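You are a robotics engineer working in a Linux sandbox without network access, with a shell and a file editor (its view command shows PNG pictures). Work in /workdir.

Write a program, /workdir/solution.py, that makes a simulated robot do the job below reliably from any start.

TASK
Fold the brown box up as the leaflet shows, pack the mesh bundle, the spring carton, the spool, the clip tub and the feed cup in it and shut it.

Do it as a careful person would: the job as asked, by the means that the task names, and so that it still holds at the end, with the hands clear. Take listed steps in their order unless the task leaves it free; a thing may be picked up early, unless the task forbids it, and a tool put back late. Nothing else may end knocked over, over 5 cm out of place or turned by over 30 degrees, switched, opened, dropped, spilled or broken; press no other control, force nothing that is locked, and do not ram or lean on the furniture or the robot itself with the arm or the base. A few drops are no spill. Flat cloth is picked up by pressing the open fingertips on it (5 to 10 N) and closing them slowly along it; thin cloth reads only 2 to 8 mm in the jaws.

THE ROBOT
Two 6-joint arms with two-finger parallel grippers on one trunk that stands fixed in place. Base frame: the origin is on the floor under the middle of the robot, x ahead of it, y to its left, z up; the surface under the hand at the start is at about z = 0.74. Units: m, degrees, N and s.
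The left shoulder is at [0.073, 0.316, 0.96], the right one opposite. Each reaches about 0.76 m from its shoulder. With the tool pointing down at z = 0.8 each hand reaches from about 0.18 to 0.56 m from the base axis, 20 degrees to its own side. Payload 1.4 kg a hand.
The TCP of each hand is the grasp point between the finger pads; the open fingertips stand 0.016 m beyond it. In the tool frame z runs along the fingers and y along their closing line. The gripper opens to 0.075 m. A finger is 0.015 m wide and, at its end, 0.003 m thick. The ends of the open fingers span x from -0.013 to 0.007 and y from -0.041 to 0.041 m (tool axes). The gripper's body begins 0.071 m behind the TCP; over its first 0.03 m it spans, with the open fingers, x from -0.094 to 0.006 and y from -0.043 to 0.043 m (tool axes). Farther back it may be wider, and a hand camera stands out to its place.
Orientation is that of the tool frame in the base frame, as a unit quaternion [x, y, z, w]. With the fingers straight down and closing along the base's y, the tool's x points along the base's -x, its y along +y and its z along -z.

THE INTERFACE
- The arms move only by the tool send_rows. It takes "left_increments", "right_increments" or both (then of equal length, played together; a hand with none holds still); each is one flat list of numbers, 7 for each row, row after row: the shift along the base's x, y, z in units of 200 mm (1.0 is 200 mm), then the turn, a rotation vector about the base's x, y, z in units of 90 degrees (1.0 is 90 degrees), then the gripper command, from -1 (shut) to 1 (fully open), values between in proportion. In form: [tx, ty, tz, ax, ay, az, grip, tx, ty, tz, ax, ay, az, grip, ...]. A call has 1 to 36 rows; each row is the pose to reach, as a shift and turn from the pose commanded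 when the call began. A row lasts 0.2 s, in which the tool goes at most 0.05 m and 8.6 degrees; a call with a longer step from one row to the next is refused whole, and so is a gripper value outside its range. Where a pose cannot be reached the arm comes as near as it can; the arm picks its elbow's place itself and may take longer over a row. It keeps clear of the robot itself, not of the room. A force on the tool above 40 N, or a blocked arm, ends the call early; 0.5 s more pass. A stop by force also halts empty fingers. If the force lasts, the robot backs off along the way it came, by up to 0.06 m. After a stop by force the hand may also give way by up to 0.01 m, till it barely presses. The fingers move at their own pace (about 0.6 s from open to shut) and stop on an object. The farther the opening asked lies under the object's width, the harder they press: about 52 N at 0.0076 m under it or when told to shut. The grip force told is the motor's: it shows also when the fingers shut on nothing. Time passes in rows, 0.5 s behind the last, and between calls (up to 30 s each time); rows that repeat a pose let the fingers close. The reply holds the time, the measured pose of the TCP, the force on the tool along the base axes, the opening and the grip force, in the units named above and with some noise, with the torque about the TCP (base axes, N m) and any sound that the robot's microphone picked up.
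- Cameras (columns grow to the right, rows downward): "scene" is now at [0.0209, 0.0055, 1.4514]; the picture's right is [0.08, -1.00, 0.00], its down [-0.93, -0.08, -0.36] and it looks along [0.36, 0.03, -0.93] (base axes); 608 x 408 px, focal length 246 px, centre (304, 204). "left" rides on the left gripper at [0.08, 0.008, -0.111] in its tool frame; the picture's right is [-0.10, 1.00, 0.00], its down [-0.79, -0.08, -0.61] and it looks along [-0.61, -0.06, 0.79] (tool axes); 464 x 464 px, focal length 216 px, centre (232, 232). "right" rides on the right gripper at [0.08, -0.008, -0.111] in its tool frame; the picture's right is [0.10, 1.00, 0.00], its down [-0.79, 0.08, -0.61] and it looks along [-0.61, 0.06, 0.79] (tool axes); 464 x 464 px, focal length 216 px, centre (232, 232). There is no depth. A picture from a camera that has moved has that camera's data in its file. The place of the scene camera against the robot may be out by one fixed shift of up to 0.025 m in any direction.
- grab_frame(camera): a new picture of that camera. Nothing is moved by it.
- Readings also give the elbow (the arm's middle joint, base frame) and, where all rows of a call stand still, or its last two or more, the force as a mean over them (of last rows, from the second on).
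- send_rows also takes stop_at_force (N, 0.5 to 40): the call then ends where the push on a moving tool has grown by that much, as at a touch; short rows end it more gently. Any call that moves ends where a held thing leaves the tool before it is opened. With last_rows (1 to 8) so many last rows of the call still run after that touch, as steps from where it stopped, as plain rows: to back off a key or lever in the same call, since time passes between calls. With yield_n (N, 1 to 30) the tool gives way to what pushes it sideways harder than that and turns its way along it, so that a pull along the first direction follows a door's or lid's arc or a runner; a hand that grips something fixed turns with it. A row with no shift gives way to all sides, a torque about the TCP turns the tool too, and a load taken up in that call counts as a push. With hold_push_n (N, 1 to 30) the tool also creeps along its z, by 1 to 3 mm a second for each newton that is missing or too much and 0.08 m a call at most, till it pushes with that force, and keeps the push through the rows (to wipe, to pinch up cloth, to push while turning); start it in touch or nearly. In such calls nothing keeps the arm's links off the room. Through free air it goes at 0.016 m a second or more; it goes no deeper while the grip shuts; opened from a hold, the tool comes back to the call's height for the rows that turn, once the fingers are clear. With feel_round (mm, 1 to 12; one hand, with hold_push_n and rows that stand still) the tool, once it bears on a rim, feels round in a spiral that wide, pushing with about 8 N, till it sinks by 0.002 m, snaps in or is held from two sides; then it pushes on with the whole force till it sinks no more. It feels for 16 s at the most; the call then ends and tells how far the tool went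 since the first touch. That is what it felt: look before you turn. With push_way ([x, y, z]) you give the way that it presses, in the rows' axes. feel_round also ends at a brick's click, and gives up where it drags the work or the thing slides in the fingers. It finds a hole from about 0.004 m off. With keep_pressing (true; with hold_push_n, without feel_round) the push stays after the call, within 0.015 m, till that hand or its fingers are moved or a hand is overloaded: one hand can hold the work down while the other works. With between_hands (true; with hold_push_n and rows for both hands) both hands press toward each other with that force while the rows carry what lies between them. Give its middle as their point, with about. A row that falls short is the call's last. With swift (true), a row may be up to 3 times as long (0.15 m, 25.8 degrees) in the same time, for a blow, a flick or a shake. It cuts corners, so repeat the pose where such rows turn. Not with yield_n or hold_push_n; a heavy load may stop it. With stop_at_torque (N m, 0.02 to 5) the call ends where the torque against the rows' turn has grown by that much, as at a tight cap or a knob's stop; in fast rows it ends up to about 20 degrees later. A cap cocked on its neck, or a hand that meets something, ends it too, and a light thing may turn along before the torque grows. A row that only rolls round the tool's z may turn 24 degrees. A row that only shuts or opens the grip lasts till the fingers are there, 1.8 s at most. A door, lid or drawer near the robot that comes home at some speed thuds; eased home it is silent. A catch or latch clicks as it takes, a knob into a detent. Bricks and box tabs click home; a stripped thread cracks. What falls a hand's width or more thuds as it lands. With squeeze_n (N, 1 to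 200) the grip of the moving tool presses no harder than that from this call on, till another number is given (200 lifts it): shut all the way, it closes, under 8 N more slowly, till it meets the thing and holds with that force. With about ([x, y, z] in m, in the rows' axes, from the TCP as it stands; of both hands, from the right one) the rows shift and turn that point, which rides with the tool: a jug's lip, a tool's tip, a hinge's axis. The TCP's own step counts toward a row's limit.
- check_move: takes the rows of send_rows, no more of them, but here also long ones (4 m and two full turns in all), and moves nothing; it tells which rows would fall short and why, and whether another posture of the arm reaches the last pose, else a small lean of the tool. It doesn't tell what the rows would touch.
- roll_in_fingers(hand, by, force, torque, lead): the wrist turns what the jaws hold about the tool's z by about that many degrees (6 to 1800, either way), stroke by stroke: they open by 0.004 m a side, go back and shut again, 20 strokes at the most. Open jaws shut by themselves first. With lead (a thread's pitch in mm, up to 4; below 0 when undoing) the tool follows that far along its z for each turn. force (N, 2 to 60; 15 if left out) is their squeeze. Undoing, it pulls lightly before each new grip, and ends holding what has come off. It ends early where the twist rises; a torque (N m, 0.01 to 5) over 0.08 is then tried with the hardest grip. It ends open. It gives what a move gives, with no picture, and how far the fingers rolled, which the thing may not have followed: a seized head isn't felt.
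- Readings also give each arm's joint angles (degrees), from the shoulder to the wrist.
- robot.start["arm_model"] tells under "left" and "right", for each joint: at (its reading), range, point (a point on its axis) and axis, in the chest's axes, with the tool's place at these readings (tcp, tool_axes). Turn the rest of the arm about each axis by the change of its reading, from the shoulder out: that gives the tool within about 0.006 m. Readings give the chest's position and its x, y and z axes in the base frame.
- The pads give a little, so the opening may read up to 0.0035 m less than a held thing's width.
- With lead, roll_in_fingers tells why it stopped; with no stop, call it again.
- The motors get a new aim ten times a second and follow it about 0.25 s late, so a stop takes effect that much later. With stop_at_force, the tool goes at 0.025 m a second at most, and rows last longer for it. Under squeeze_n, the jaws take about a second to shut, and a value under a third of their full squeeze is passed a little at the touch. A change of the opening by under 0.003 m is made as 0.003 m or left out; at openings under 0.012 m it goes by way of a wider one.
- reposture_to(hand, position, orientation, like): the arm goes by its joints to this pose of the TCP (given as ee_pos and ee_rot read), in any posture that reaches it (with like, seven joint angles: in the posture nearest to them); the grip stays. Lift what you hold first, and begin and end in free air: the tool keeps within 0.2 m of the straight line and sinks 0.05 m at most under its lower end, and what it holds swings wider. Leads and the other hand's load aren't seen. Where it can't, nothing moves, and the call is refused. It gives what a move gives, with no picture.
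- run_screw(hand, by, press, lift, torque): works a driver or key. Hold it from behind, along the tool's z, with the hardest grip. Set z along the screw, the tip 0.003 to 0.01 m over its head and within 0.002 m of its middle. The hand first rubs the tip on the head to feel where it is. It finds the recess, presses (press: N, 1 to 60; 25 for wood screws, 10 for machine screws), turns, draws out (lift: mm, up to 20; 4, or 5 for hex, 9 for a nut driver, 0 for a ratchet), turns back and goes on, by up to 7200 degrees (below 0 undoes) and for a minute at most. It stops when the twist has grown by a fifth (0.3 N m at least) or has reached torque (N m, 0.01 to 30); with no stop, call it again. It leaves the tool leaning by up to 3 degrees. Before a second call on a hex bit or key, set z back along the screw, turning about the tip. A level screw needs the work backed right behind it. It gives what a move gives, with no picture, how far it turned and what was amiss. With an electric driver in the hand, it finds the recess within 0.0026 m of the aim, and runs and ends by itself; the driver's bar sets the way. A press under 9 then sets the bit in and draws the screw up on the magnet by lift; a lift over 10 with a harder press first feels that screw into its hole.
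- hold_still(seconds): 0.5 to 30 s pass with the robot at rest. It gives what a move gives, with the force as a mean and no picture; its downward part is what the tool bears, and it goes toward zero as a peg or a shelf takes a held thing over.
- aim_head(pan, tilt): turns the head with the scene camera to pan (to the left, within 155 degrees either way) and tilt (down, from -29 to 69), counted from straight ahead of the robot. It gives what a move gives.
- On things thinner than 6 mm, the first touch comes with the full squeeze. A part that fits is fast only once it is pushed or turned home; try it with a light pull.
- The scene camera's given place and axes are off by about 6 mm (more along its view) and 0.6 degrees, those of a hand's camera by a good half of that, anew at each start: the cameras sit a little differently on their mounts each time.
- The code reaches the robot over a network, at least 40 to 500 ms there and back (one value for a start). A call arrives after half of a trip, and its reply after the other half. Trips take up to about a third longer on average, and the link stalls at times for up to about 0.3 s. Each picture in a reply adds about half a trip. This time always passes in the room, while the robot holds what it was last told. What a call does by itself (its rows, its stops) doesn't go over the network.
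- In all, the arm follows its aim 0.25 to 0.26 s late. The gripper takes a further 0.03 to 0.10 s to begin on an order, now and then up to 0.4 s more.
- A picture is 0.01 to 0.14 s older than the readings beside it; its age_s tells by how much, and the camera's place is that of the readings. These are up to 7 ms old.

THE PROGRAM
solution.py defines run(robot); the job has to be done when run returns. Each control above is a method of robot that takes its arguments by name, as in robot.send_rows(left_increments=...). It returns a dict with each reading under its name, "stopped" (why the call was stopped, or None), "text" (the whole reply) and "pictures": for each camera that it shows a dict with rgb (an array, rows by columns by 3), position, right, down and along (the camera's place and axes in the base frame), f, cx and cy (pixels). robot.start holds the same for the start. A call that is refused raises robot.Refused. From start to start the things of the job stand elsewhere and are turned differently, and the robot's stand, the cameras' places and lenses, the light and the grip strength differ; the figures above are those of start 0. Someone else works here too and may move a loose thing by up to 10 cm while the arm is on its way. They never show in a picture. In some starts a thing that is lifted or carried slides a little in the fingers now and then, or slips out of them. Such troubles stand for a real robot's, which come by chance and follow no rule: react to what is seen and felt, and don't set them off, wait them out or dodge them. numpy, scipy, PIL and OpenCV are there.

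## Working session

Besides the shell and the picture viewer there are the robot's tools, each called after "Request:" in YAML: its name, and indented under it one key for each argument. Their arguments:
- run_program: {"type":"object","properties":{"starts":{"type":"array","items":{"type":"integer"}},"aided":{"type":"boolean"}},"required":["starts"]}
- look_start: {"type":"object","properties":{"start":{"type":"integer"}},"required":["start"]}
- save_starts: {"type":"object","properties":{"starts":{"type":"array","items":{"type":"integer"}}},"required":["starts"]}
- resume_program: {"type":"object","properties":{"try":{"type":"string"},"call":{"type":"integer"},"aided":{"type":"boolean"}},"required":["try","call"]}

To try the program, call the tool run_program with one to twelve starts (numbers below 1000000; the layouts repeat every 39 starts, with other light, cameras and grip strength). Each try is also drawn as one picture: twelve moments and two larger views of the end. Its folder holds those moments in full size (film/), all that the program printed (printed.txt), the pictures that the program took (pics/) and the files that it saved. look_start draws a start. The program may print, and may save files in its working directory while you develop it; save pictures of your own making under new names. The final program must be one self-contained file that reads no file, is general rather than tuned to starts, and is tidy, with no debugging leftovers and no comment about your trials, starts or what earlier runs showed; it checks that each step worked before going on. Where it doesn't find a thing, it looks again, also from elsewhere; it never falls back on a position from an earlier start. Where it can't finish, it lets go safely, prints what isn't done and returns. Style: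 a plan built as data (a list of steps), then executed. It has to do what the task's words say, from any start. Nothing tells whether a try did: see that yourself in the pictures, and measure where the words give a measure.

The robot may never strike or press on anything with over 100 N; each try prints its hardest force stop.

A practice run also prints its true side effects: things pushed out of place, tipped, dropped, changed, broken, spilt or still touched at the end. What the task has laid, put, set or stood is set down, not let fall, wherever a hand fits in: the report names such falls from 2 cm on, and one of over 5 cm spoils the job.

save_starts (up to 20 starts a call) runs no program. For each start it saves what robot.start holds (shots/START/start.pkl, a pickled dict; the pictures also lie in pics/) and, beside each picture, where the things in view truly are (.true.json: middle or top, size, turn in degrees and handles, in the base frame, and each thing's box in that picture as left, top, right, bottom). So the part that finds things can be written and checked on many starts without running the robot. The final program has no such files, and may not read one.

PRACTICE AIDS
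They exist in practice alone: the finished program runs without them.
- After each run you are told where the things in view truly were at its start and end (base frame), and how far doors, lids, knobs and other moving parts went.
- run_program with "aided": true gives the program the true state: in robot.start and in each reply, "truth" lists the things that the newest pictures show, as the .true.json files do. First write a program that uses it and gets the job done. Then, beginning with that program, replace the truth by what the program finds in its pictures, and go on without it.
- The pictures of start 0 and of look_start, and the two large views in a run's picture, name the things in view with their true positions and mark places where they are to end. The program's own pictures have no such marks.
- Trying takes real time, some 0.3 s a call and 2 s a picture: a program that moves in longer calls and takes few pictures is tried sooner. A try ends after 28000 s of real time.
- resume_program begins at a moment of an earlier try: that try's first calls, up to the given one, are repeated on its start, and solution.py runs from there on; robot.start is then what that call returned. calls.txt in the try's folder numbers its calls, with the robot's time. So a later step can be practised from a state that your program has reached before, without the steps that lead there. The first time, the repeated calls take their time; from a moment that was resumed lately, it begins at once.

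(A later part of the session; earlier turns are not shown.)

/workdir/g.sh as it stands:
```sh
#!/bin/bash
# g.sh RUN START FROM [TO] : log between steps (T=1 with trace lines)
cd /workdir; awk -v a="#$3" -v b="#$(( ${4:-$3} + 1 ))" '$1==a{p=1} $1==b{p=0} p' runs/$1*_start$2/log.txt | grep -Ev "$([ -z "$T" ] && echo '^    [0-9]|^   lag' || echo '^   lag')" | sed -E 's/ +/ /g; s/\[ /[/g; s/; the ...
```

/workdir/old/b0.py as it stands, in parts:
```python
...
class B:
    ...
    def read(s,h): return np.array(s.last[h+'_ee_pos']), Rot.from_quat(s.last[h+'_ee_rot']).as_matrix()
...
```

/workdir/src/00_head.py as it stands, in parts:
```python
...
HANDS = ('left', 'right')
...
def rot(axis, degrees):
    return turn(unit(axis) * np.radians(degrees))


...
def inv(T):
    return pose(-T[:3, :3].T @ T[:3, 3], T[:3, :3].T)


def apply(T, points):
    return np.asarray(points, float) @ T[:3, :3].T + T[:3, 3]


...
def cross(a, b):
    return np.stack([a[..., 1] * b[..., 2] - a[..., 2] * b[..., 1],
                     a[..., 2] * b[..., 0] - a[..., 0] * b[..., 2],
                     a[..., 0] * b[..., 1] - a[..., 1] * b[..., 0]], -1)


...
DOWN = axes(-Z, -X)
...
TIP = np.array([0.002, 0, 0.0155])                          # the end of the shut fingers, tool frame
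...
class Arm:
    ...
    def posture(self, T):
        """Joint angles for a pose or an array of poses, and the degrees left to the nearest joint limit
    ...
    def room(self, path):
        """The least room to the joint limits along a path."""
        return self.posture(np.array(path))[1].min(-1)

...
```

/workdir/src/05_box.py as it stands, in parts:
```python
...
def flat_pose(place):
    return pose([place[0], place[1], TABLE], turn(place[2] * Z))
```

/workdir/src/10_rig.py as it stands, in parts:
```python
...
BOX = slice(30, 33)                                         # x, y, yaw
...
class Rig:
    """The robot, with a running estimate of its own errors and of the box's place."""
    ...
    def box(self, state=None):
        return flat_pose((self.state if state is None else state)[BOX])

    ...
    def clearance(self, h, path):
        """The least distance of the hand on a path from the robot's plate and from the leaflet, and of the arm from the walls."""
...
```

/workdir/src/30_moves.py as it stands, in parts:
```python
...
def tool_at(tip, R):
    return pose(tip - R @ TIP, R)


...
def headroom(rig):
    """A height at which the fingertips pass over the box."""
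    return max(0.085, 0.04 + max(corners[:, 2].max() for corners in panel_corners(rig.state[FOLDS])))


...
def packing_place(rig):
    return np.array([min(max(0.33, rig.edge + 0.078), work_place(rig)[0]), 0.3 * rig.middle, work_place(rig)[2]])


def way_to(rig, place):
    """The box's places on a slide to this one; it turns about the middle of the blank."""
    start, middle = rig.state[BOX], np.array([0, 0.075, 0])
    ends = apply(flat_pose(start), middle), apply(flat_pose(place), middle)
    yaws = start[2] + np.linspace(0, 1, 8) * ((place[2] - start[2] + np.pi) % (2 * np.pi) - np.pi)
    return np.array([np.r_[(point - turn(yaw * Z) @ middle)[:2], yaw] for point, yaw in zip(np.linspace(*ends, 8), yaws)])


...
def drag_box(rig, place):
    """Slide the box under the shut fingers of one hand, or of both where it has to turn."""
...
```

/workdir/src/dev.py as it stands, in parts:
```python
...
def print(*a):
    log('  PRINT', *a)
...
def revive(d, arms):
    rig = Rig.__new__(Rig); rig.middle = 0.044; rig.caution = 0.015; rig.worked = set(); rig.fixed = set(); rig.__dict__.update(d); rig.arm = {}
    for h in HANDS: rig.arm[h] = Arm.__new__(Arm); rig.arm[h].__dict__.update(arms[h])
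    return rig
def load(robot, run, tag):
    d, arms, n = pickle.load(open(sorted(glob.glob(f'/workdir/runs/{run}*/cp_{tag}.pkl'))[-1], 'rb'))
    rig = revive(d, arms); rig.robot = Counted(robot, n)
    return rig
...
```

```bash
cd /workdir; cat src/20_see.py src/25_things.py src/dev.py
```

```text
# ---------------------------------------------------------------- pictures

GRIPPER = MM * np.array([(x, y, z) for x in (7, -94) for y in (-41, 41) for z in (-67, -92)])
FINGER = MM * np.array([(6, 0, 12), (-3, 0, 15), (7, 19, -62), (7, 19, -70), (7, 4, -80), (7, -2, -72), (-50, 0, -35), (-94, 0, -58)])


class Shot:
    """A picture, in colours relative to the table's, and the readings that go with it."""

    def __init__(self, rig, name, picture):
        self.name, self.f, self.centre = name, picture['f'], np.array([picture['cx'], picture['cy']]) - 0.5
        self.given = pose(picture['position'], axes(picture['along'], picture['right']))
        self.own = np.zeros(picture['rgb'].shape[:2], 'f4')
        if name in HANDS:
            self.q, self.play = rig.q[name], rig.play[name]
            for part in [GRIPPER] + [(FINGER + Y * rig.width(name) / 2) * [1, s, 1] for s in (1, -1)]:
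                cv2.fillConvexPoly(self.own, cv2.convexHull(self.project(self.given, apply(rig.read[name], part)).astype('i4')), 1)
            self.own = cv2.dilate(self.own, np.ones((15, 15)))
        self.balls = np.vstack([rig.arm[h].balls(rig.tool(h)) for h in HANDS if h != name])
        self.colour = cv2.GaussianBlur(picture['rgb'].astype('f4'), (0, 0), 0.7) + 4
        if name not in rig.white:
            rig.white[name] = self.table_colour()
        self.colour /= rig.white[name]
        self.dark = 0.22 if name in HANDS else 0.45

    def table_colour(self):
        spots = np.stack(np.meshgrid(np.arange(0.33, 0.55, 0.005), np.arange(-0.55, 0.55, 0.005), TABLE), -1).reshape(-1, 3)
        colours = self.sample(self.colour, self.project(self.given, spots[~self.hides(self.given, spots)]), 0)
        level = colours.mean(1)
        grey = (level > 65) & (level < 190) & (np.ptp(colours, axis=1) < 0.27 * level)
        if grey.sum() < 50:
            raise Failed('the table is not in view')
        return np.median(colours[grey], 0).astype('f4')

    def project(self, camera, points):
        local = apply(inv(camera), points)
        return self.centre + self.f * local[..., :2] / np.maximum(local[..., 2:], 1e-3)

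    def rays(self, camera, pixels):
        return np.concatenate([(pixels - self.centre) / self.f, np.ones(pixels.shape[:-1] + (1,))], -1) @ camera[:3, :3].T

    def hides(self, camera, points):
        """Which points lie behind an arm."""
        sights, middles = points - camera[:3, 3], self.balls[:, :3] - camera[:3, 3]
        lengths = np.linalg.norm(sights, axis=-1, keepdims=True)
        along = np.clip(sights / lengths @ middles.T, 0, lengths)
        other = ((middles ** 2).sum(1) - 2 * along * (sights / lengths @ middles.T) + along ** 2 < self.balls[:, 3] ** 2).any(-1)
        return other | (self.sample(self.own, self.project(camera, points), 0) > 0)

    def sample(self, image, pixels, outside=np.nan):
        flat = pixels.reshape(-1, pixels.shape[-2] if pixels.ndim > 2 else 1, 2).astype('f4')
        values = cv2.remap(image, flat, None, cv2.INTER_LINEAR, borderValue=(outside,) * 3)
        return values.reshape(pixels.shape[:-1] + image.shape[2:])

    def plan_view(self, camera, centre, reach, cell, height=0.0):
        """The picture as seen from straight above on a level plane: its points and their colours."""
        steps = np.arange(-round(reach / cell), round(reach / cell) + 1) * cell
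        points = np.stack(np.meshgrid(centre[0] + steps, centre[1] + steps, TABLE + height, indexing='ij'), -1)[:, :, 0]
        return points, self.sample(self.colour, self.project(camera, points))


def warmth_of(colour):
    return (colour[..., 0] - colour[..., 2]) / (colour[..., 0] + colour[..., 2])


def brownness_of(colour):
    """About 0.24 on card, 0.08 on the floor and 0 on the table."""
    return np.minimum(warmth_of(colour), 1.8 * warmth_of(colour[..., [1, 0, 2]]))


# ---------------------------------------------------------------- seeing the box

def panel_rims():
    """Points along the rim of every panel (panel, x, y, outward x, outward y), and the rims as half planes."""
    samples, planes = [], np.zeros((len(NAMES), 7, 3))
    for k, panel in enumerate(PANELS.values()):
        for j, (a, b) in enumerate(zip(panel.corners, np.roll(panel.corners, -1, 0))):
            d, length = unit(b - a), np.linalg.norm(b - a)
            planes[k, j] = d[1], -d[0], a @ [-d[1], d[0]]
            samples += [(k, *(a + t * d), d[1], -d[0]) for t in np.arange(0.003, length - 0.0029, 0.004) if length > 0.012]
    samples = np.array(samples)
    from_tab = np.where(samples[:, 2] < -0.176, abs(abs(samples[:, 1]) - 0.05), 1)
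    samples[from_tab < 0.014, 2] -= 0.0029
    return samples[abs(from_tab - 0.016) > 0.003], planes


RIMS, RIM_PLANES = panel_rims()


def first_hit(frames, origin, rays):
    """The nearest panel on each ray, and its distance in lengths of the ray."""
    start = np.einsum('pji,pj->pi', frames[:, :3, :3], origin - frames[:, :3, 3])
    ways = rays @ frames[:, :3, :3]
    far = (CARD / 2 - start[:, 2:]) / (ways[..., 2] + 1e-12)
    spots = start[:, None, :2] + far[..., None] * ways[..., :2]
    inside = (spots @ RIM_PLANES[:, :, :2].transpose(0, 2, 1) + RIM_PLANES[:, None, :, 2]).max(-1) <= 0.0005
    far = np.where(inside & (far > 0), far, np.inf)
    return far.argmin(0), far.min(0)


class Tracker:
    """Fits the camera's pose in the box's frame, and the folds, to the edges in a picture."""

    def __init__(self, rig, shot):
        self.shot, self.box, self.edge = shot, rig.box(), rig.edge
        self.camera, self.folds = inv(self.box) @ rig.camera(shot), rig.state[FOLDS].copy()
        self.first = self.camera, self.folds.copy()
        self.slopes = slopes(lambda s: self.change(inv(rig.box(s)) @ rig.camera(shot, s), s[FOLDS]), rig.state)
        self.floor = np.diag(np.square([0.0005] * 3 + [0.002] * 3 + [0.008] * len(self.folds)))
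        self.prior = np.linalg.inv(self.slopes @ rig.cov @ self.slopes.T + np.diag(np.diag(self.floor) * (np.arange(20) < 6)))

    def change(self, camera, folds):
        return np.r_[twist_to(self.first[0], camera), folds - self.first[1]]

    def contours(self, rims, folds):
        """Those of the rim points that should show as an edge: the point on the blank, its pixel,
        the way across the edge, and what lies behind it: card (0), the table (1) or the floor (2)."""
        shot, camera, frames, panel = self.shot, self.camera, panel_frames(folds), rims[:, 0].astype(int)
        R = frames[panel, :3, :3]
        low, out = (R[..., :2] @ rims[:, 1:3, None])[..., 0] + frames[panel, :3, 3], (R[..., :2] @ rims[:, 3:5, None])[..., 0]
        pixels = shot.project(camera, low)
        along = shot.project(camera, low + MM * cross(out, R[..., 2])) - pixels
        across = np.c_[along[:, 1], -along[:, 0]] / (np.linalg.norm(along, axis=1, keepdims=True) + 1e-9)
        across *= np.sign(((shot.project(camera, low + MM * out) - pixels) * across).sum(1, keepdims=True))
        upper = ((shot.project(camera, low + CARD * R[..., 2]) - pixels) * across).sum(1) > 0
        points = low + CARD * R[..., 2] * upper[:, None]
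        pixels, depth = shot.project(camera, points), apply(inv(camera), points)[:, 2]
        beyond = shot.rays(camera, pixels + 2.5 * across)
        behind, far = first_hit(frames, camera[:3, 3], beyond)
        ground = apply(self.box, camera[:3, 3] + beyond * (camera[2, 3] / np.maximum(-beyond[:, 2:], 1e-3)))[:, 0] - self.edge
        bare = np.isinf(far)
        slanted = abs((frames[behind, :3, 2] * R[..., 2]).sum(1)) < 0.8
        shows = (np.where(bare, (ground > -0.1) & (ground < 0.375), slanted & (far > depth + 0.001)) & (depth > 0.03)
                 & (first_hit(frames, camera[:3, 3], shot.rays(camera, pixels - 0.5 * across))[1] > depth - 0.006)
                 & (abs(pixels - shot.centre) < shot.centre - 4).all(1) & (np.linalg.norm(along, axis=1) > 0.25 * MM * shot.f / depth)
                 & ~shot.hides(self.box @ camera, apply(self.box, points)))
        return panel[shows], np.c_[rims[:, 1:3], CARD * upper][shows], pixels[shows], across[shows], (bare * np.where(ground > 0.008, 1, 2))[shows]

    def search(self, pixels, across, bare, radius):
        """The best edge within so many pixels of each: its offset, its strength, and whether an edge there is sure to show."""
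        steps = np.arange(-radius - 3, radius + 3.1, 0.5)
        line = pixels[:, None] + steps[None, :, None] * across[:, None]
        along = across[:, None, ::-1] * [1, -1] * (1 if self.shot.name == 'scene' else 2.5)
        colour = np.mean([self.shot.sample(self.shot.colour, line + k * along) for k in (-1, 0, 1)], 0)
        warmth, light = brownness_of(colour), colour.mean(2)
        within, without = warmth[:, :-12] > 0.13, warmth[:, 12:] > 0.11
        outline = np.where(within & ~without & (light[:, 12:] > self.shot.dark), (warmth[:, 4:-8] - warmth[:, 8:-4]) / 0.06, 0)
        shading = np.where(within & without, abs(np.log(light[:, 4:-8] / light[:, 8:-4])) / 0.12, 0)
        edge = np.nan_to_num(np.where(bare[:, None], outline, shading))
        k = np.clip((edge * (1 - 0.3 * abs(steps[6:-6]) / radius)).argmax(1), 1, edge.shape[1] - 2)
        a, peak, b = (edge[np.arange(len(k)), k + d] for d in (-1, 0, 1))
        middle = len(steps) // 2
        dark = (light[:, middle - 6:middle + 7:12] < self.shot.dark + 0.08) & ~(warmth[:, middle - 6:middle + 7:12] > 0.13)
        return steps[6:-6][k] + 0.5 * np.clip(0.5 * (a - b) / (a - 2 * peak + b - 1e-9), -1, 1), peak, ~dark.any(1) & (bare < 2)

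    def scan(self, name, low, high, rims):
        """Try the angles of one fold; take the one whose edges show best."""
        k, scores, angles = NAMES.index(name), [], np.radians(np.arange(low, high + 1, 2.5))
        for angle in angles:
            self.folds[k - 1] = angle
            _, _, pixels, across, bare = self.contours(rims[CARRIES[k, rims[:, 0].astype(int)]], self.folds)
            offset, peak, free = self.search(pixels, across, bare, 2.5) if len(pixels) else np.zeros((3, 0))
            scores.append((np.where(bare, 1, 0.5) * ((peak > 1) / (1 + (offset / 2) ** 2) - 0.4 * free)).sum())
        self.folds[k - 1] = angles[np.argmax(scores)] if max(scores) > 2 else self.first[1][k - 1]
        return max(scores)

    def refine(self, rims, radii):
        """Tells how many edge points fit, and their share of those that should."""
        shot, creases = self.shot, np.array([[p.crease, p.axis] for p in PANELS.values()])[1:]
        for radius in radii:
            panel, spots, pixels, across, bare = self.contours(rims, self.folds)
            if len(panel) < 10:
                return 0, 0.0
            offset, peak, free = self.search(pixels, across, bare, radius)
            target = (pixels * across).sum(1) + offset
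            for _ in range(3):
                frames = panel_frames(self.folds)
                points = (frames[panel, :3, :3] @ spots[..., None])[..., 0] + frames[panel, :3, 3]
                local = apply(inv(self.camera), points)
                miss = (shot.project(self.camera, points) * across).sum(1) - target
                pull = shot.f / local[:, 2:] * np.c_[across, -(across * local[:, :2]).sum(1) / local[:, 2]] @ self.camera[:3, :3].T
                pivots, ways = np.moveaxis(creases @ frames[1:, :3, :3].transpose(0, 2, 1), 1, 0)
                swings = (cross(ways, points[:, None] - pivots - frames[1:, :3, 3]) * pull[:, None]).sum(-1) * CARRIES[1:, panel].T
                J = np.c_[-pull, -cross(points - self.camera[:3, 3], pull), swings]
                spread = max(0.7, radius / 5) * np.where(bare, 1, 2.5)
                weight = (peak > 1) / (1 + (miss / spread) ** 2) / (1.5 * spread) ** 2
                self.info = J.T @ (J * weight[:, None])
                step = -np.linalg.solve(self.info + self.prior, J.T @ (weight * miss) + self.prior @ self.change(self.camera, self.folds))
                self.camera, self.folds = nudged(self.camera, step[:6]), self.folds + step[6:]
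        fits = (peak > 1) & (abs(miss) < 1.5) & (bare > 0)
        self.last = panel, pixels, bare, fits, free, (peak > 1) & (abs(miss) < 3)
        return fits.sum(), fits.sum() / max(1, ((bare > 0) & (free | fits)).sum())

    def teach(self, rig):
        """Take the fit into the running estimate."""
        one, gain = np.eye(len(self.prior)), rig.cov @ self.slopes.T
        info = np.linalg.solve(one + self.info @ self.floor, self.info)
        rig.state = rig.state + gain @ self.prior @ self.change(self.camera, self.folds)
        rig.cov = rig.cov - gain @ info @ np.linalg.solve(one + self.slopes @ gain @ info, gain.T)
        rig.cov = (rig.cov + rig.cov.T) / 2


def match_box(rig, shot, reach, yaws):
    """The box's place, near the believed one, at which it best covers the card-coloured ground."""
    cell, size, camera, best = 0.004, 95, rig.camera(shot), (0, rig.state[BOX].copy())
    points, colour = shot.plan_view(camera, rig.state[BOX], reach + size * cell, cell)
    warmth, seen = warmth_of(colour), (colour.mean(2) > 0.5) & (points[..., 0] > rig.edge)
    ground = np.where((warmth > 0.13) & (warmth < 0.5), 1, np.where((warmth < 0.13) & seen, -1, 0)).astype('f4')
    for yaw in rig.state[BOX][2] + np.radians(yaws):
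        inside, box = np.zeros((2 * size + 1,) * 2, 'u1'), flat_pose([*rig.state[BOX][:2], yaw])
        for corners in panel_corners(rig.state[FOLDS]):
            sights = apply(box, corners) - camera[:3, 3]
            shadow = camera[:3, 3] + sights * (camera[2, 3] - TABLE) / np.maximum(-sights[:, 2:], 0.01) - box[:3, 3]
            cv2.fillPoly(inside, [np.round((shadow[:, 1::-1] / cell + size) * 16).astype('i4')], 1, shift=4)
        score = cv2.matchTemplate(ground, (2.0 * inside - cv2.dilate(inside, np.ones((17, 17)))).astype('f4'), cv2.TM_CCORR)
        if score.max() > best[0]:
            row, column = np.unravel_index(score.argmax(), score.shape)
            best = score.max(), np.r_[points[row + size, column + size, :2], yaw]
    return best[1]


def fit_box(rig, shot, loose=(), start=None):
    """Learn from a picture where the box is and how it is folded; loose lists (panel, least angle, greatest angle)
    for the folds that may be anywhere in that range. Tells whether the picture fitted."""
    tracker, known = Tracker(rig, shot), np.ones(len(NAMES), bool)
    if start is not None:
        tracker.camera = inv(flat_pose(start)) @ rig.camera(shot)
    for name, _, _ in loose:
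        known &= ~CARRIES[NAMES.index(name)]
    tracker.refine(RIMS[known[RIMS[:, 0].astype(int)]], (5, 3) if shot.name == 'scene' else (14, 9, 6, 4))
    for k, (name, low, high) in enumerate(loose):
        later = CARRIES[[NAMES.index(n) for n, _, _ in loose[k + 1:] if CARRIES[NAMES.index(name), NAMES.index(n)]]].any(0)
        tracker.scan(name, low, high, RIMS[~later[RIMS[:, 0].astype(int)]])
    count, share = tracker.refine(RIMS, (3, 2, 2) if shot.name == 'scene' else (5, 3, 3))
    rig.tracker, rig.quality = tracker, (count, round(share, 2))
    if count < (110 if shot.name == 'scene' else 40) or share < 0.55:
        return False
    tracker.teach(rig)
    return True


# ---------------------------------------------------------------- seeing the things and the table

class Thing:
    """One of the things to pack. Sizes in millimetres; tint tells its colour from (red, green, blue),
    that colour reaches so deep down from its top, and label is the share of its top that is white."""

    def __init__(self, name, size, squeeze, tint=None, deep=0, label=None):
        self.name, self.squeeze, self.tint, self.deep, self.label = name, squeeze, tint, deep * MM, label
        self.length, self.width, self.height = np.multiply(size, MM)
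        self.round = self.length == self.width
        self.radius = self.length / 2 if self.round else np.hypot(self.length, self.width) / 2

    def outline(self, place, share=1):
        """Its rim on the table when it stands at (x, y, yaw)."""
        rim = polar(np.arange(0, 360, 15)).T if self.round else np.array([(1, 1), (-1, 1), (-1, -1), (1, -1)])
        return apply(flat_pose(place), np.c_[rim * [self.length / 2, self.width / 2] * share, np.zeros(len(rim))])


THINGS = {thing.name: thing for thing in (
    Thing('mesh bundle', (79, 54, 21), 14, lambda r, g, b: (r < 0.84 * g) & (b < 0.96 * g) & (b > r) & (g < 0.85), 14, (0.28, 1)),
    Thing('spring carton', (70, 36, 26), 14, lambda r, g, b: (b < 0.45 * g) & (r > g) & (r < 2 * g), 26),
    Thing('spool', (50, 50, 24), 16, lambda r, g, b: (r < 0.78 * b) & (g < 0.88 * b), 24, 0.72),
    Thing('clip tub', (49, 49, 29), 14, lambda r, g, b: g < 0.46 * r, 6),
    Thing('feed cup', (42, 42, 30), 12))}


def pattern(points, margin):
    """A template in cells of a millimetre: the shape round these points, less a margin outside it."""
    inside = np.zeros((131, 131), 'u1')
    cv2.fillConvexPoly(inside, cv2.convexHull(np.round((points[:, 1::-1] / MM + 65) * 16).astype('i4')), 1, shift=4)
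    return cv2.GaussianBlur((2.0 * inside - cv2.dilate(inside, np.ones((2 * margin + 1,) * 2))).astype('f4'), (0, 0), 2) / float(inside.sum())


def find_rim(thing, colour, cell):
    """How well a thin pale ring of the thing's size shows round each cell."""
    blue = cv2.GaussianBlur(np.log(np.nan_to_num(colour[..., 2], nan=1)), (0, 0), 0.0012 / cell)
    pale = (abs(warmth_of(colour)) < 0.17) & (colour[..., 2] > 0.7)

    def at(image, radius, way):
        return np.roll(image, -np.round(radius * way / cell).astype(int), (0, 1))
    radius = thing.radius - 0.0015
    return np.mean([np.clip(at(blue, radius, way) - np.maximum(at(blue, radius - 0.006, way), at(blue, radius + 0.006, way)), -0.05, 0.15)
                    * at(pale, radius, way) for way in polar(np.arange(0, 360, 15)).T], 0) / 0.053


def find_thing(rig, shot, thing, centre, reach, floor=0.0):
    """Where (x, y, yaw) a thing stands within reach of a point, and how well it shows there (about 1 when plainly)."""
    camera, cell = rig.camera(shot), 0.002 if reach > 0.15 else 0.001
    points, colour = shot.plan_view(camera, centre, reach + 0.07, cell, floor + thing.height)
    allowed = (abs(points[..., :2] - centre[:2]).max(-1) <= reach) & (points[..., 0] > rig.edge)
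    if thing.tint is None:
        score = cv2.GaussianBlur(find_rim(thing, colour, cell), (0, 0), 1) * allowed
        return np.r_[points.reshape(-1, 3)[score.argmax(), :2], 0], score.max()
    tinted = thing.tint(*np.moveaxis(colour, -1, 0)).astype('f4')
    near = points.reshape(-1, 3)[(cv2.blur(tinted, (round(thing.length / cell),) * 2) * allowed).argmax()]
    if reach > 0.15:
        return find_thing(rig, shot, thing, near, 0.03, floor)
    tinted = cv2.morphologyEx(tinted, cv2.MORPH_CLOSE, np.ones((11, 11)))
    pale = np.nan_to_num(colour.min(2), nan=0.5)
    white = np.clip((pale / cv2.blur(pale, (61, 61)) - 1.1) / 0.3, 0, 1)
    row, column = np.round((near - points[0, 0])[:2] / cell).astype(int)
    part, best = (slice(max(0, row - 85), row + 86), slice(max(0, column - 85), column + 86)), (0, np.r_[near[:2], 0])
    for yaw in np.radians([0] if thing.round else np.arange(0, 180, 3)):
        top = thing.outline([*near[:2], yaw]) + (floor + thing.height) * Z
        foot = top + (camera[:3, 3] - top + thing.deep * Z) * thing.deep / (camera[2, 3] - top[0, 2] + thing.deep)
        score = cv2.matchTemplate(tinted[part], pattern(np.vstack([top, foot]) - near, 12), cv2.TM_CCORR)
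        if thing.label:
            label = cv2.matchTemplate(white[part], pattern(thing.outline([0, 0, yaw], thing.label), 5), cv2.TM_CCORR)
            score = np.clip(score, 0, 0.3) * (1 + 2 * label) + 0.2 * score
        if score.max() > best[0]:
            best = score.max(), np.r_[points[part][65:, 65:][np.unravel_index(score.argmax(), score.shape)][:2], yaw]
    return best[1], best[0] / 0.7


def bare_table(rig, shot):
    """A plan view of the table: its points, their colours, and which of them show the bare top."""
    points, colour = shot.plan_view(rig.camera(shot), (0.45, 0), 0.78, 0.004)
    return points, colour, (np.ptp(colour, axis=2) < 0.13 * colour.mean(2)) & (abs(colour.mean(2) - 1) < 0.38)


def find_table(rig, shot):
    """Find the table's ends, its front edge and the foot of the leaflet."""
    points, colour, bare = bare_table(rig, shot)
    x, y = points[:, 0, 0], points[0, :, 1]
    green = np.clip((colour[..., 1] / colour[..., ::2].max(2) - 1.08) / 0.03, -1, 1)
    green = np.nan_to_num(green * (colour.mean(2) > 0.3) * ~shot.hides(rig.camera(shot), points))[(x > 0.33) & (x < 0.74)].mean(0)
    rise, cells = np.convolve(green, np.r_[np.ones(8), -np.ones(8)], 'same'), round(2 * HALF_TABLE / (y[1] - y[0]))
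    rig.middle = y[np.argmax(rise[cells:] - rise[:-cells])] + HALF_TABLE
    top = (bare | (warmth_of(colour) > 0.13) & (colour.mean(2) > 0.9))[:, abs(y - rig.middle) < 0.45].mean(1)
    rig.edge = x[np.argmax((np.convolve(top > 0.6 * top.max(), np.ones(10))[9:] == 10) & (x > 0.2))]
    white = (colour.min(2) > 1.3) & ~shot.hides(rig.camera(shot), points) & (x > rig.edge + 0.24)[:, None] & (abs(y) < 0.48)
    white = cv2.morphologyEx(white.astype('u1'), cv2.MORPH_OPEN, np.ones((1, 12)))
    first = np.argmax(white.sum(1) > 35)
    if not first:
        raise Failed('the leaflet is not in view')
    low = white[max(0, first - 12):first + 14]
    across, foot = y[low.any(0)], x[max(0, first - 12) + low.argmax(0)][low.any(0)]
    line = cv2.fitLine(np.float32([across, foot]).T, cv2.DIST_L1, 0, 1e-4, 1e-4).ravel()
    skew, across = line[1] / line[0], across[abs(foot - line[3] - (across - line[2]) * line[1] / line[0]) < 0.01]
    rig.leaflet = np.array([line[3] - skew * line[2] - 0.005, skew, min(across[0], across[-1] - 0.42), max(across[-1], across[0] + 0.42)])


import pickle, sys, os, time, glob, traceback
np.set_printoptions(precision=1, suppress=True, linewidth=200)
TRACE = False; RAW = ''; RESCUE = False; DUMP = True
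_LOG = open('log.txt', 'w')
def log(*a):
    __import__('builtins').print(*a, file=_LOG, flush=True)
def print(*a):
    log('  PRINT', *a)
def short(k): return ''.join(w[0] for w in k.split()).upper() if k != 'lid flap' else 'FL'
class Counted:
    def __init__(s, robot, n=0): s._r = robot; s.n = n; s.truth = {}; s.start = robot.start; s.Refused = robot.Refused; s.t = 0; s.pics = 0
    def __getattr__(s, k):
        f = getattr(s._r, k)
        def g(**kw):
            s.n += 1; s.pics += k == 'grab_frame'
            r = f(**kw); s.t = r.get('time_s', s.t)
            if 'truth' in r: s.truth = {t['name'].replace('brown box ', ''): t for t in r['truth']}
            extra = [l for l in r['text'].split('\n') if not l.startswith(('left_', 'right_', 'chest', 'head', 'time_s', 'stops so far', 'left joints allow', 'you aimed', 'right joints allow'))]
            if r.get('stopped'): extra.append([int(np.linalg.norm(r[h + '_ft_force'])) for h in HANDS])
            if extra and k != 'grab_frame': log('   !', s.n, k, str(extra).replace('(the readings are from after the stop)', '').replace('the force on the tool passed its limit at', '')[:190], '|', str(r.get('stopped'))[:40])
            return r
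        return g
def save(rig, tag):
    pickle.dump(({k: v for k, v in rig.__dict__.items() if k not in ('arm', 'robot', 'tracker')}, {h: a.__dict__ for h, a in rig.arm.items()}, rig.robot.n), open(f'cp_{tag}.pkl', 'wb'))
def revive(d, arms):
    rig = Rig.__new__(Rig); rig.middle = 0.044; rig.caution = 0.015; rig.worked = set(); rig.fixed = set(); rig.__dict__.update(d); rig.arm = {}
    for h in HANDS: rig.arm[h] = Arm.__new__(Arm); rig.arm[h].__dict__.update(arms[h])
    return rig
def load(robot, run, tag):
    d, arms, n = pickle.load(open(sorted(glob.glob(f'/workdir/runs/{run}*/cp_{tag}.pkl'))[-1], 'rb'))
    rig = revive(d, arms); rig.robot = Counted(robot, n)
    return rig
def true_state(T):
    a, b = [], []
    for k in ('front wall', 'back wall', 'left side', 'right side'):
        if k in T: a.append(PANELS[k].crease[:2]); b.append(T[k]['pivot'][:2])
    P = None
    if 'brown box' in T:
        a.append([0, 0]); b.append(T['brown box']['centre'][:2]); a = np.array(a) @ [1, 1j]; b = np.array(b) @ [1, 1j]
        yaw = np.angle(((b - b.mean()) * np.conj(a - a.mean())).sum() + 0.01 * np.exp(1j * np.radians(T['brown box']['yaw'])))
        c = b.mean() - a.mean() * np.exp(1j * yaw); P = np.array([c.real, c.imag, yaw])
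    return P, {k: t['now'] for k, t in T.items() if 'now' in t}
def dump(rig, shot, kind, *args):
    if DUMP: pickle.dump(({k: v for k, v in rig.__dict__.items() if k not in ('arm', 'robot', 'tracker')}, {h: a.__dict__ for h, a in rig.arm.items()},
                     shot.name, shot.picture, *args, rig.robot.truth), open(f'{kind}_{rig.robot.n:04d}.pkl', 'wb'))
_fit = fit_box
def fit_box(rig, shot, loose=(), start=None):
    dump(rig, shot, 'ob' if start is None or not os.path.exists(f'ob_{rig.robot.n:04d}.pkl') else 'oc', loose, start)
    ok = _fit(rig, shot, loose, start); P, ang = true_state(rig.robot.truth); names = [n for n, _, _ in loose]
    off = '' if P is None else ' '.join(f'{v:.0f}' for v in np.r_[(rig.state[BOX] - P)[:2] * 1000]) + f' {(np.degrees(rig.state[32] - P[2]) + 180) % 360 - 180:.1f}'
    rig.told = getattr(rig, 'told', {})
    show = [k for k in HINGE if k in names or k in ang and (abs(ang[k] - rig.angle(k)) > 3.5 or abs(ang[k] - rig.told.get(k, 0)) > 2.5)]
    rig.told.update({k: ang[k] for k in show if k in ang})
    log(f'  {rig.robot.n} {shot.name[0]}', '' if ok else 'NOFIT', *rig.quality, f'({rig.state[30]*1000:.0f} {rig.state[31]*1000:.0f} {np.degrees(rig.state[32]):.0f})', f'e[{off}]',
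        *[f'{short(k)}={rig.angle(k):.0f}' + (f'/{ang[k]:.0f}' if k in ang else '') for k in show])
    if RESCUE:
        for k in ang:
            if abs(ang[k] - rig.angle(k)) > 6: rig.expect({k: ang[k]})
    return ok
_look = Rig.look
def look(rig, name):
    pic = rig.robot.grab_frame(camera=name)['pictures'][name]; shot = Shot(rig, name, pic); shot.picture = pic
    return shot
Rig.look = look
_find = find_thing
def find_thing(rig, shot, thing, centre, reach, floor=0.0):
    p, q = _find(rig, shot, thing, centre, reach, floor)
    if reach > 0.04:
        if reach < 0.2: dump(rig, shot, 'th', thing.name, (centre, reach, floor))
        t = rig.robot.truth.get(thing.name)
        log(f'  {rig.robot.n} {shot.name[0]} {thing.name[:6]} q{q:.2f}', np.round(p[:2] * 1000).astype(int), '' if t is None else f"e{np.round((p[:2] - t['centre'][:2]) * 1000).astype(int)}" + ('' if thing.round else f" {(np.degrees(p[2]) - t['yaw'] + 90) % 180 - 90:.0f}") + (f" tilt {t['tilt']}" if t.get('tilt') else ''))
    return p, q
_table = find_table
def find_table(rig, shot):
    _table(rig, shot); log('  table', round(rig.edge * 1000), round(rig.middle * 1000), np.round(rig.leaflet * 1000).astype(int), round(work_place(rig)[0] * 1000))
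_send = Rig.send
def send(rig, aims, grips, **kw):
    try: _send(rig, aims, grips, **kw)
    finally:
        for h in aims:
            m = twist_to(rig.read[h], aims[h][-1]); a, b = np.linalg.norm(m[:3]) * 1000, np.degrees(np.linalg.norm(m[3:]))
            if a > 122 or b > 23: log(f'   lag {rig.robot.n} {a:.0f} {b:.0f}', np.round(np.linalg.norm(rig.force(h))))
        if TRACE:
            for h in aims: trace(rig, h)
Rig.send = send
def trace(rig, h, tag=''):
    g = rig.width(h); T = inv(rig.box()) @ rig.tool(h); P, ang = true_state(rig.robot.truth)
    a, b = (apply(T, TIP + [0, s * g / 2, 0]) * 1000 for s in (1, -1)); rig.told = getattr(rig, 'told', {})
    new = {k: v for k, v in ang.items() if abs(v - rig.told.get(k, 0)) > (0.4 if k == "wall top" and v > 60 else 1.5)}; rig.told.update(new)
    if P is not None and np.abs((P - getattr(rig, 'P0', 0)) * [1, 1, 0.15]).max() > 0.0015: rig.P0 = P; tag += ' B%.0f,%.0f,%.1f' % (P[0] * 1e3, P[1] * 1e3, np.degrees(P[2]) % 360)
    if rig.push[OTHER[h]].any(): tag += ' H%d' % np.linalg.norm(rig.force(OTHER[h]))
    log('   ', rig.robot.n, tag, h[0], a, *([b] if g > .001 else []), 'g', round(g * 1000, 1), round(rig.reply[h + '_grasp_force']), 'roll', round(np.degrees(np.arcsin(T[2, 1]))), 'F', np.round(rig.box()[:3, :3].T @ rig.force(h)).astype(int), *[f'{short(k)}={v:.0f}' for k, v in new.items()])
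def dev_run(robot, first=0, last=99, run=None):
    rig = load(robot, run, first) if run else Rig(Counted(robot))
    def wrap(k, text, action):
        def f(rig, *a):
            if getattr(rig, 'at_step', -1) != k or k == first and not hasattr(f, 'x'):
                f.x = 1; rig.at_step = k; save(rig, k); log(f'#{k} {text} @{rig.robot.n} t{rig.robot.t:.0f}')
            action(rig, *a)
        return f
    try: execute(rig, [(t, wrap(k, t, act), *a) for k, (t, act, *a) in enumerate(PLAN) if first <= k <= last])
    except Exception: log(traceback.format_exc()[-900:])
    save(rig, last + 1); log(f'#end @{rig.robot.n} t{rig.robot.t:.0f} pics {rig.robot.pics}')
```

```bash
cd /workdir; T=1 ./g.sh 123 6 26 | cut -c1-260 | head -60
```

```text
#26 bring the box between the hands @790 t1547
 791 r [-164.6 -223.6 315.4] [-167.4 -298.4 315.9] g 74.9 0 0 F [1 1 -1]
 ! 792 ['row 35 (left hand): 49 N ', [4, 0]] 
 792 l [-38.2 64.7 3.3] [-40.7 -10.1 3.7] g 74.9 0 0 F [-1 1 4]
 PRINT bring the box between the hands: row 35 (left hand): the force on the tool passed its limit at 49 N (the readings are from after the stop)
 793 l [-37.7 64.3 3.6] [-40.4 -10.6 3.8] g 74.9 0 0 F [1 0 4]
 794 l [-41.1 66.8 54.5] [-44 -8.1 53.8] g 74.9 0 0 F [-7 8 -1]
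 795 l [-9 32.7 146.5] [-12.5 -40.7 161.2] g 74.9 0 -11 F [5 -7 0]
 797 l [-140.7 503.9 315.5] [-143.5 429.1 315.5] g 74.9 0 0 F [0 0 3]
 798 s 455 0.88 (397 -97 2) e[6 11 2.0] BW=33 L=1/-0 FL=73/63 RLW=98/91 LLW=79/85
 ! 799 ['row 35 (left hand): 50 N ', [5, 0]] 
 799 B390,-107,0.2 l [-37.5 64.9 3.4] [-39.7 -9.9 3.6] g 74.9 0 0 F [3 -1 5]
 PRINT bring the box between the hands: row 35 (left hand): the force on the tool passed its limit at 50 N (the readings are from after the stop)
 800 l [-36.7 64.3 3.6] [-38.9 -10.6 3.8] g 74.9 0 0 F [4 -1 4]
 801 l [-35.1 61.3 49.7] [-37.7 -13.6 50.5] g 74.9 0 -1 F [-6 7 -1]
 802 l [-18.4 44.5 144.3] [-21.4 -29.3 156.3] g 74.9 0 -9 F [8 -8 2]
 804 l [-141.3 503.9 315 ] [-143.7 429.1 315 ] g 74.9 0 0 F [1 0 2]
 805 s 466 0.91 (397 -95 2) e[6 12 2.0] BW=33 L=-1/-1 FL=76/63 RLW=98/91 LLW=79/85
 ! 806 ['row 33 (left hand): the arm was blocked (hand on something outside)', [5, 0]] 
 806 l [-34.8 61.4 -0.9] [-37 -13.5 -1 ] g 74.9 0 0 F [2 1 5]
 PRINT bring the box between the hands: row 33 (left hand): the arm was blocked (hand on something outside)
 807 l [-32.3 59.1 2.4] [-34.7 -15.8 2.8] g 74.9 0 0 F [1 1 5]
 808 l [-36.1 60.3 54 ] [-38.6 -14.6 53.8] g 74.9 0 0 F [-3 5 0]
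 809 l [-19.3 42.5 147.4] [-22.3 -31.4 159 ] g 74.9 0 -9 F [1 0 1]
 811 l [-140.2 503.1 315.4] [-142.9 428.2 315.5] g 74.9 0 0 F [2 -1 3]
 812 s 478 0.93 (396 -95 2) e[7 12 2.0] BW=33 L=-2/-1 FL=78/63 RLW=98/91 LLW=78/85
 ! 813 ['row 33 (left hand): the arm was blocked (hand on something outside)', [5, 1]] 
 813 l [-33.9 58.5 -0.7] [-36.2 -16.4 -0.7] g 74.9 0 0 F [2 -1 5]
 PRINT bring the box between the hands: row 33 (left hand): the arm was blocked (hand on something outside)
 814 l [-31.8 56.3 2.7] [-34 -18.5 3.4] g 74.9 0 0 F [2 -2 5]
 815 l [-37.1 60.2 46.1] [-39.6 -14.7 45.1] g 74.9 0 1 F [-2 4 -1]
 816 l [-19.4 41.3 142.4] [-22.6 -32.7 153.3] g 74.9 0 -8 F [4 -4 2]
 818 B390,-106,0.9 l [-139.9 502.3 314.8] [-142.7 427.5 314.8] g 74.9 0 0 F [2 0 4]
 PRINT Not done: bring the box between the hands; pack the spring carton; pack the mesh bundle; pack the clip tub; pack the feed cup; pack the spool; 
#end @818 t1629 pics 95
```

```bash
cd /workdir; cat off.py; sed -n '790,795p' runs/123_start6/calls.txt | cut -c1-300; cat > t1.py <<'E'
exec(open('/workdir/off.py').read())
import pickle
d, arms, n = pickle.load(open('/workdir/runs/123_start6/cp_26.pkl','rb'))
rig = revive(d, arms)
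class R: 
    class Refused(Exception): pass
rig.robot = R
sent=[]
def send(self, aims, grips, **kw):
    for h in aims:
        print(h, len(aims[h]))
        for T in aims[h]: print('  ', np.round(apply(inv(rig.box())@T, TIP)*1000), np.round(rig.arm[h].posture(T)[0]))
        self.aim[h]=aims[h][-1]; self.q[h]=rig.arm[h].posture(aims[h][-1])[0]
Rig.send=send
Rig.anchor_aim=lambda s,h:None
class Stop(Exception): pass
def observe(*a): raise Stop
print(rig.state[BOX], packing_place(rig), headroom(rig))
try: drag_box(rig, packing_place(rig))
except Stop: pass
E
python3 t1.py | tail -50
```

```text
import os; os.makedirs('/tmp/o',exist_ok=True); os.chdir('/tmp/o')
src=open('/workdir/solution.py').read(); exec(src)
class R0: start=None; Refused=Exception
790 1547.1 s send_rows
791 1552.4 s send_rows
792 1560.7 s send_rows
793 1562.1 s send_rows
794 1564.1 s send_rows
795 1565.7 s send_rows
```

```bash
cd /workdir; sed -i 's/^sent=\[\]/import builtins; print=builtins.print/' t1.py; python3 t1.py | tail -50
```

```text
   [ -7. -90. 105.] [ 13.  20. 109.  45.  66. -71.]
   [  -6. -105.  119.] [ 11.  17. 109.  47.  66. -68.]
   [  -9. -119.  133.] [  9.  15. 108.  49.  67. -66.]
   [ -11. -133.  147.] [  7.  13. 108.  51.  68. -63.]
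   [ -15. -147.  161.] [  5.  10. 108.  53.  69. -61.]
   [ -20. -160.  174.] [  2.   8. 107.  55.  69. -58.]
   [ -27. -173.  187.] [  0.   5. 107.  57.  70. -56.]
   [ -34. -185.  200.] [ -2.   3. 107.  59.  71. -53.]
   [ -42. -196.  213.] [ -4.   0. 106.  61.  71. -51.]
   [ -51. -207.  225.] [ -6.  -2. 106.  63.  72. -48.]
   [ -62. -217.  236.] [ -8.  -4. 106.  65.  73. -45.]
   [ -72. -226.  247.] [-10.  -7. 105.  67.  74. -43.]
   [ -84. -234.  258.] [-12.  -9. 105.  68.  74. -40.]
   [ -96. -241.  268.] [-14. -11. 105.  70.  75. -38.]
   [-109. -247.  278.] [-16. -14. 105.  72.  76. -35.]
   [-121. -253.  287.] [-18. -16. 104.  74.  76. -33.]
   [-135. -256.  295.] [-20. -19. 104.  76.  77. -30.]
   [-149. -260.  303.] [-22. -21. 103.  78.  78. -28.]
   [-162. -261.  310.] [-24. -24. 103.  80.  79. -25.]
   [-176. -262.  318.] [-27. -26. 103.  82.  79. -23.]
   [-176. -262.  318.] [-27. -26. 103.  82.  79. -23.]
   [-176. -262.  318.] [-27. -26. 103.  82.  79. -23.]
left 27
   [-130.  466.  316.] [-22. -27. 105.  76.  80. -21.]
   [-102.  454.  326.] [-17. -20.  99.  77.  81. -16.]
   [-80. 440. 332.] [-13. -15.  93.  77.  82. -12.]
   [-57. 423. 336.] [-9. -9. 88. 78. 82. -8.]
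   [-35. 404. 338.] [-5. -4. 83. 79. 83. -4.]
   [-15. 381. 337.] [-1.  1. 77. 79. 83. -0.]
   [  4. 355. 335.] [ 3.  7. 72. 80. 84.  4.]
   [ 21. 326. 330.] [ 8. 12. 67. 80. 84.  8.]
   [ 35. 295. 322.] [12. 18. 61. 81. 85. 12.]
   [ 45. 261. 312.] [16. 23. 56. 82. 85. 16.]
   [ 52. 226. 301.] [20. 29. 51. 82. 86. 20.]
   [ 55. 190. 287.] [24. 34. 45. 83. 87. 24.]
   [ 53. 152. 271.] [28. 40. 40. 83. 87. 28.]
   [ 50. 134. 262.] [31. 42. 38. 83. 87. 30.]
   [ 47. 115. 253.] [33. 45. 35. 84. 88. 32.]
   [ 42.  97. 244.] [35. 47. 33. 84. 88. 34.]
   [ 36.  78. 234.] [37. 51. 30. 85. 88. 36.]
   [ 30.  60. 224.] [39. 53. 28. 84. 89. 38.]
   [ 21.  43. 213.] [41. 56. 24. 85. 89. 40.]
   [ 13.  24. 202.] [43. 58. 23. 84. 89. 42.]
   [  3.   8. 191.] [45. 61. 19. 85. 89. 44.]
   [  5. -24. 185.] [47. 62. 20. 79. 90. 47.]
   [-11. -35. 171.] [49. 64. 20. 79. 90. 49.]
   [-10. -37. 123.] [49. 67. 25. 74. 90. 49.]
   [-15. -30.  87.] [49. 71. 25. 74. 90. 48.]
   [-126.  108. -187.] [ 49. 106.  25.  75.  90.  48.]
   [-126.  108. -187.] [ 49. 106.  25.  75.  90.  48.]
```

```bash
cd /workdir; cat > t1.py <<'E'
exec(open('/workdir/off.py').read())
import pickle, builtins; print=builtins.print
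d, arms, n = pickle.load(open('/workdir/runs/123_start6/cp_26.pkl','rb'))
rig = revive(d, arms)
print(rig.state[BOX]*1000, packing_place(rig)*1000, headroom(rig), rig.arm['left'].low, rig.arm['left'].high)
place=np.r_[packing_place(rig)[:2], rig.state[BOX][2]]
def path(h, y, lean, yaw):
    boxes = [flat_pose(p) for p in way_to(rig, place)]
    tip = apply(boxes[4], [0, y, 0])
    hold = inv(boxes[4]) @ tool_at(tip, rot(np.cross(tip - rig.arm[h].points[0], Z), lean) @ rot(Z, yaw) @ DOWN)
    return [box @ hold for box in boxes]
for h in HANDS:
  for lean in (10,0,22,35):
    print(h, lean, [(round(rig.arm[h].room(path(h,-0.01,lean,yaw))), round(500*rig.clearance(h,path(h,-0.01,lean,yaw)))) for yaw in (0,40,-40,80,-80)])
E
python3 t1.py | tail -50
```

```text
[396.9 -97.9  35.9] [332.    3.6   0. ] 0.18711765361754684 [-148.  -88.    2.  -88.    2. -118.] [173. 118. 175.  88. 178. 118.]
left 10 [(17, 27), (33, 36), (2, 36), (-8, 39), (8, 39)]
left 0 [(-39, 34), (0, 44), (-54, 44), (-8, 47), (-49, 47)]
left 22 [(47, 19), (33, 27), (41, 30), (-8, 31), (43, 31)]
left 35 [(44, 16), (33, 19), (47, 29), (-8, 24), (46, 23)]
right 10 [(61, 26), (59, 35), (37, 35), (60, 38), (-4, 38)]
right 0 [(44, 34), (42, 44), (37, 44), (43, 47), (-4, 47)]
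right 22 [(55, 17), (57, 27), (37, 25), (53, 28), (-4, 29)]
right 35 [(40, 15), (42, 26), (35, 15), (38, 20), (-4, 20)]
```

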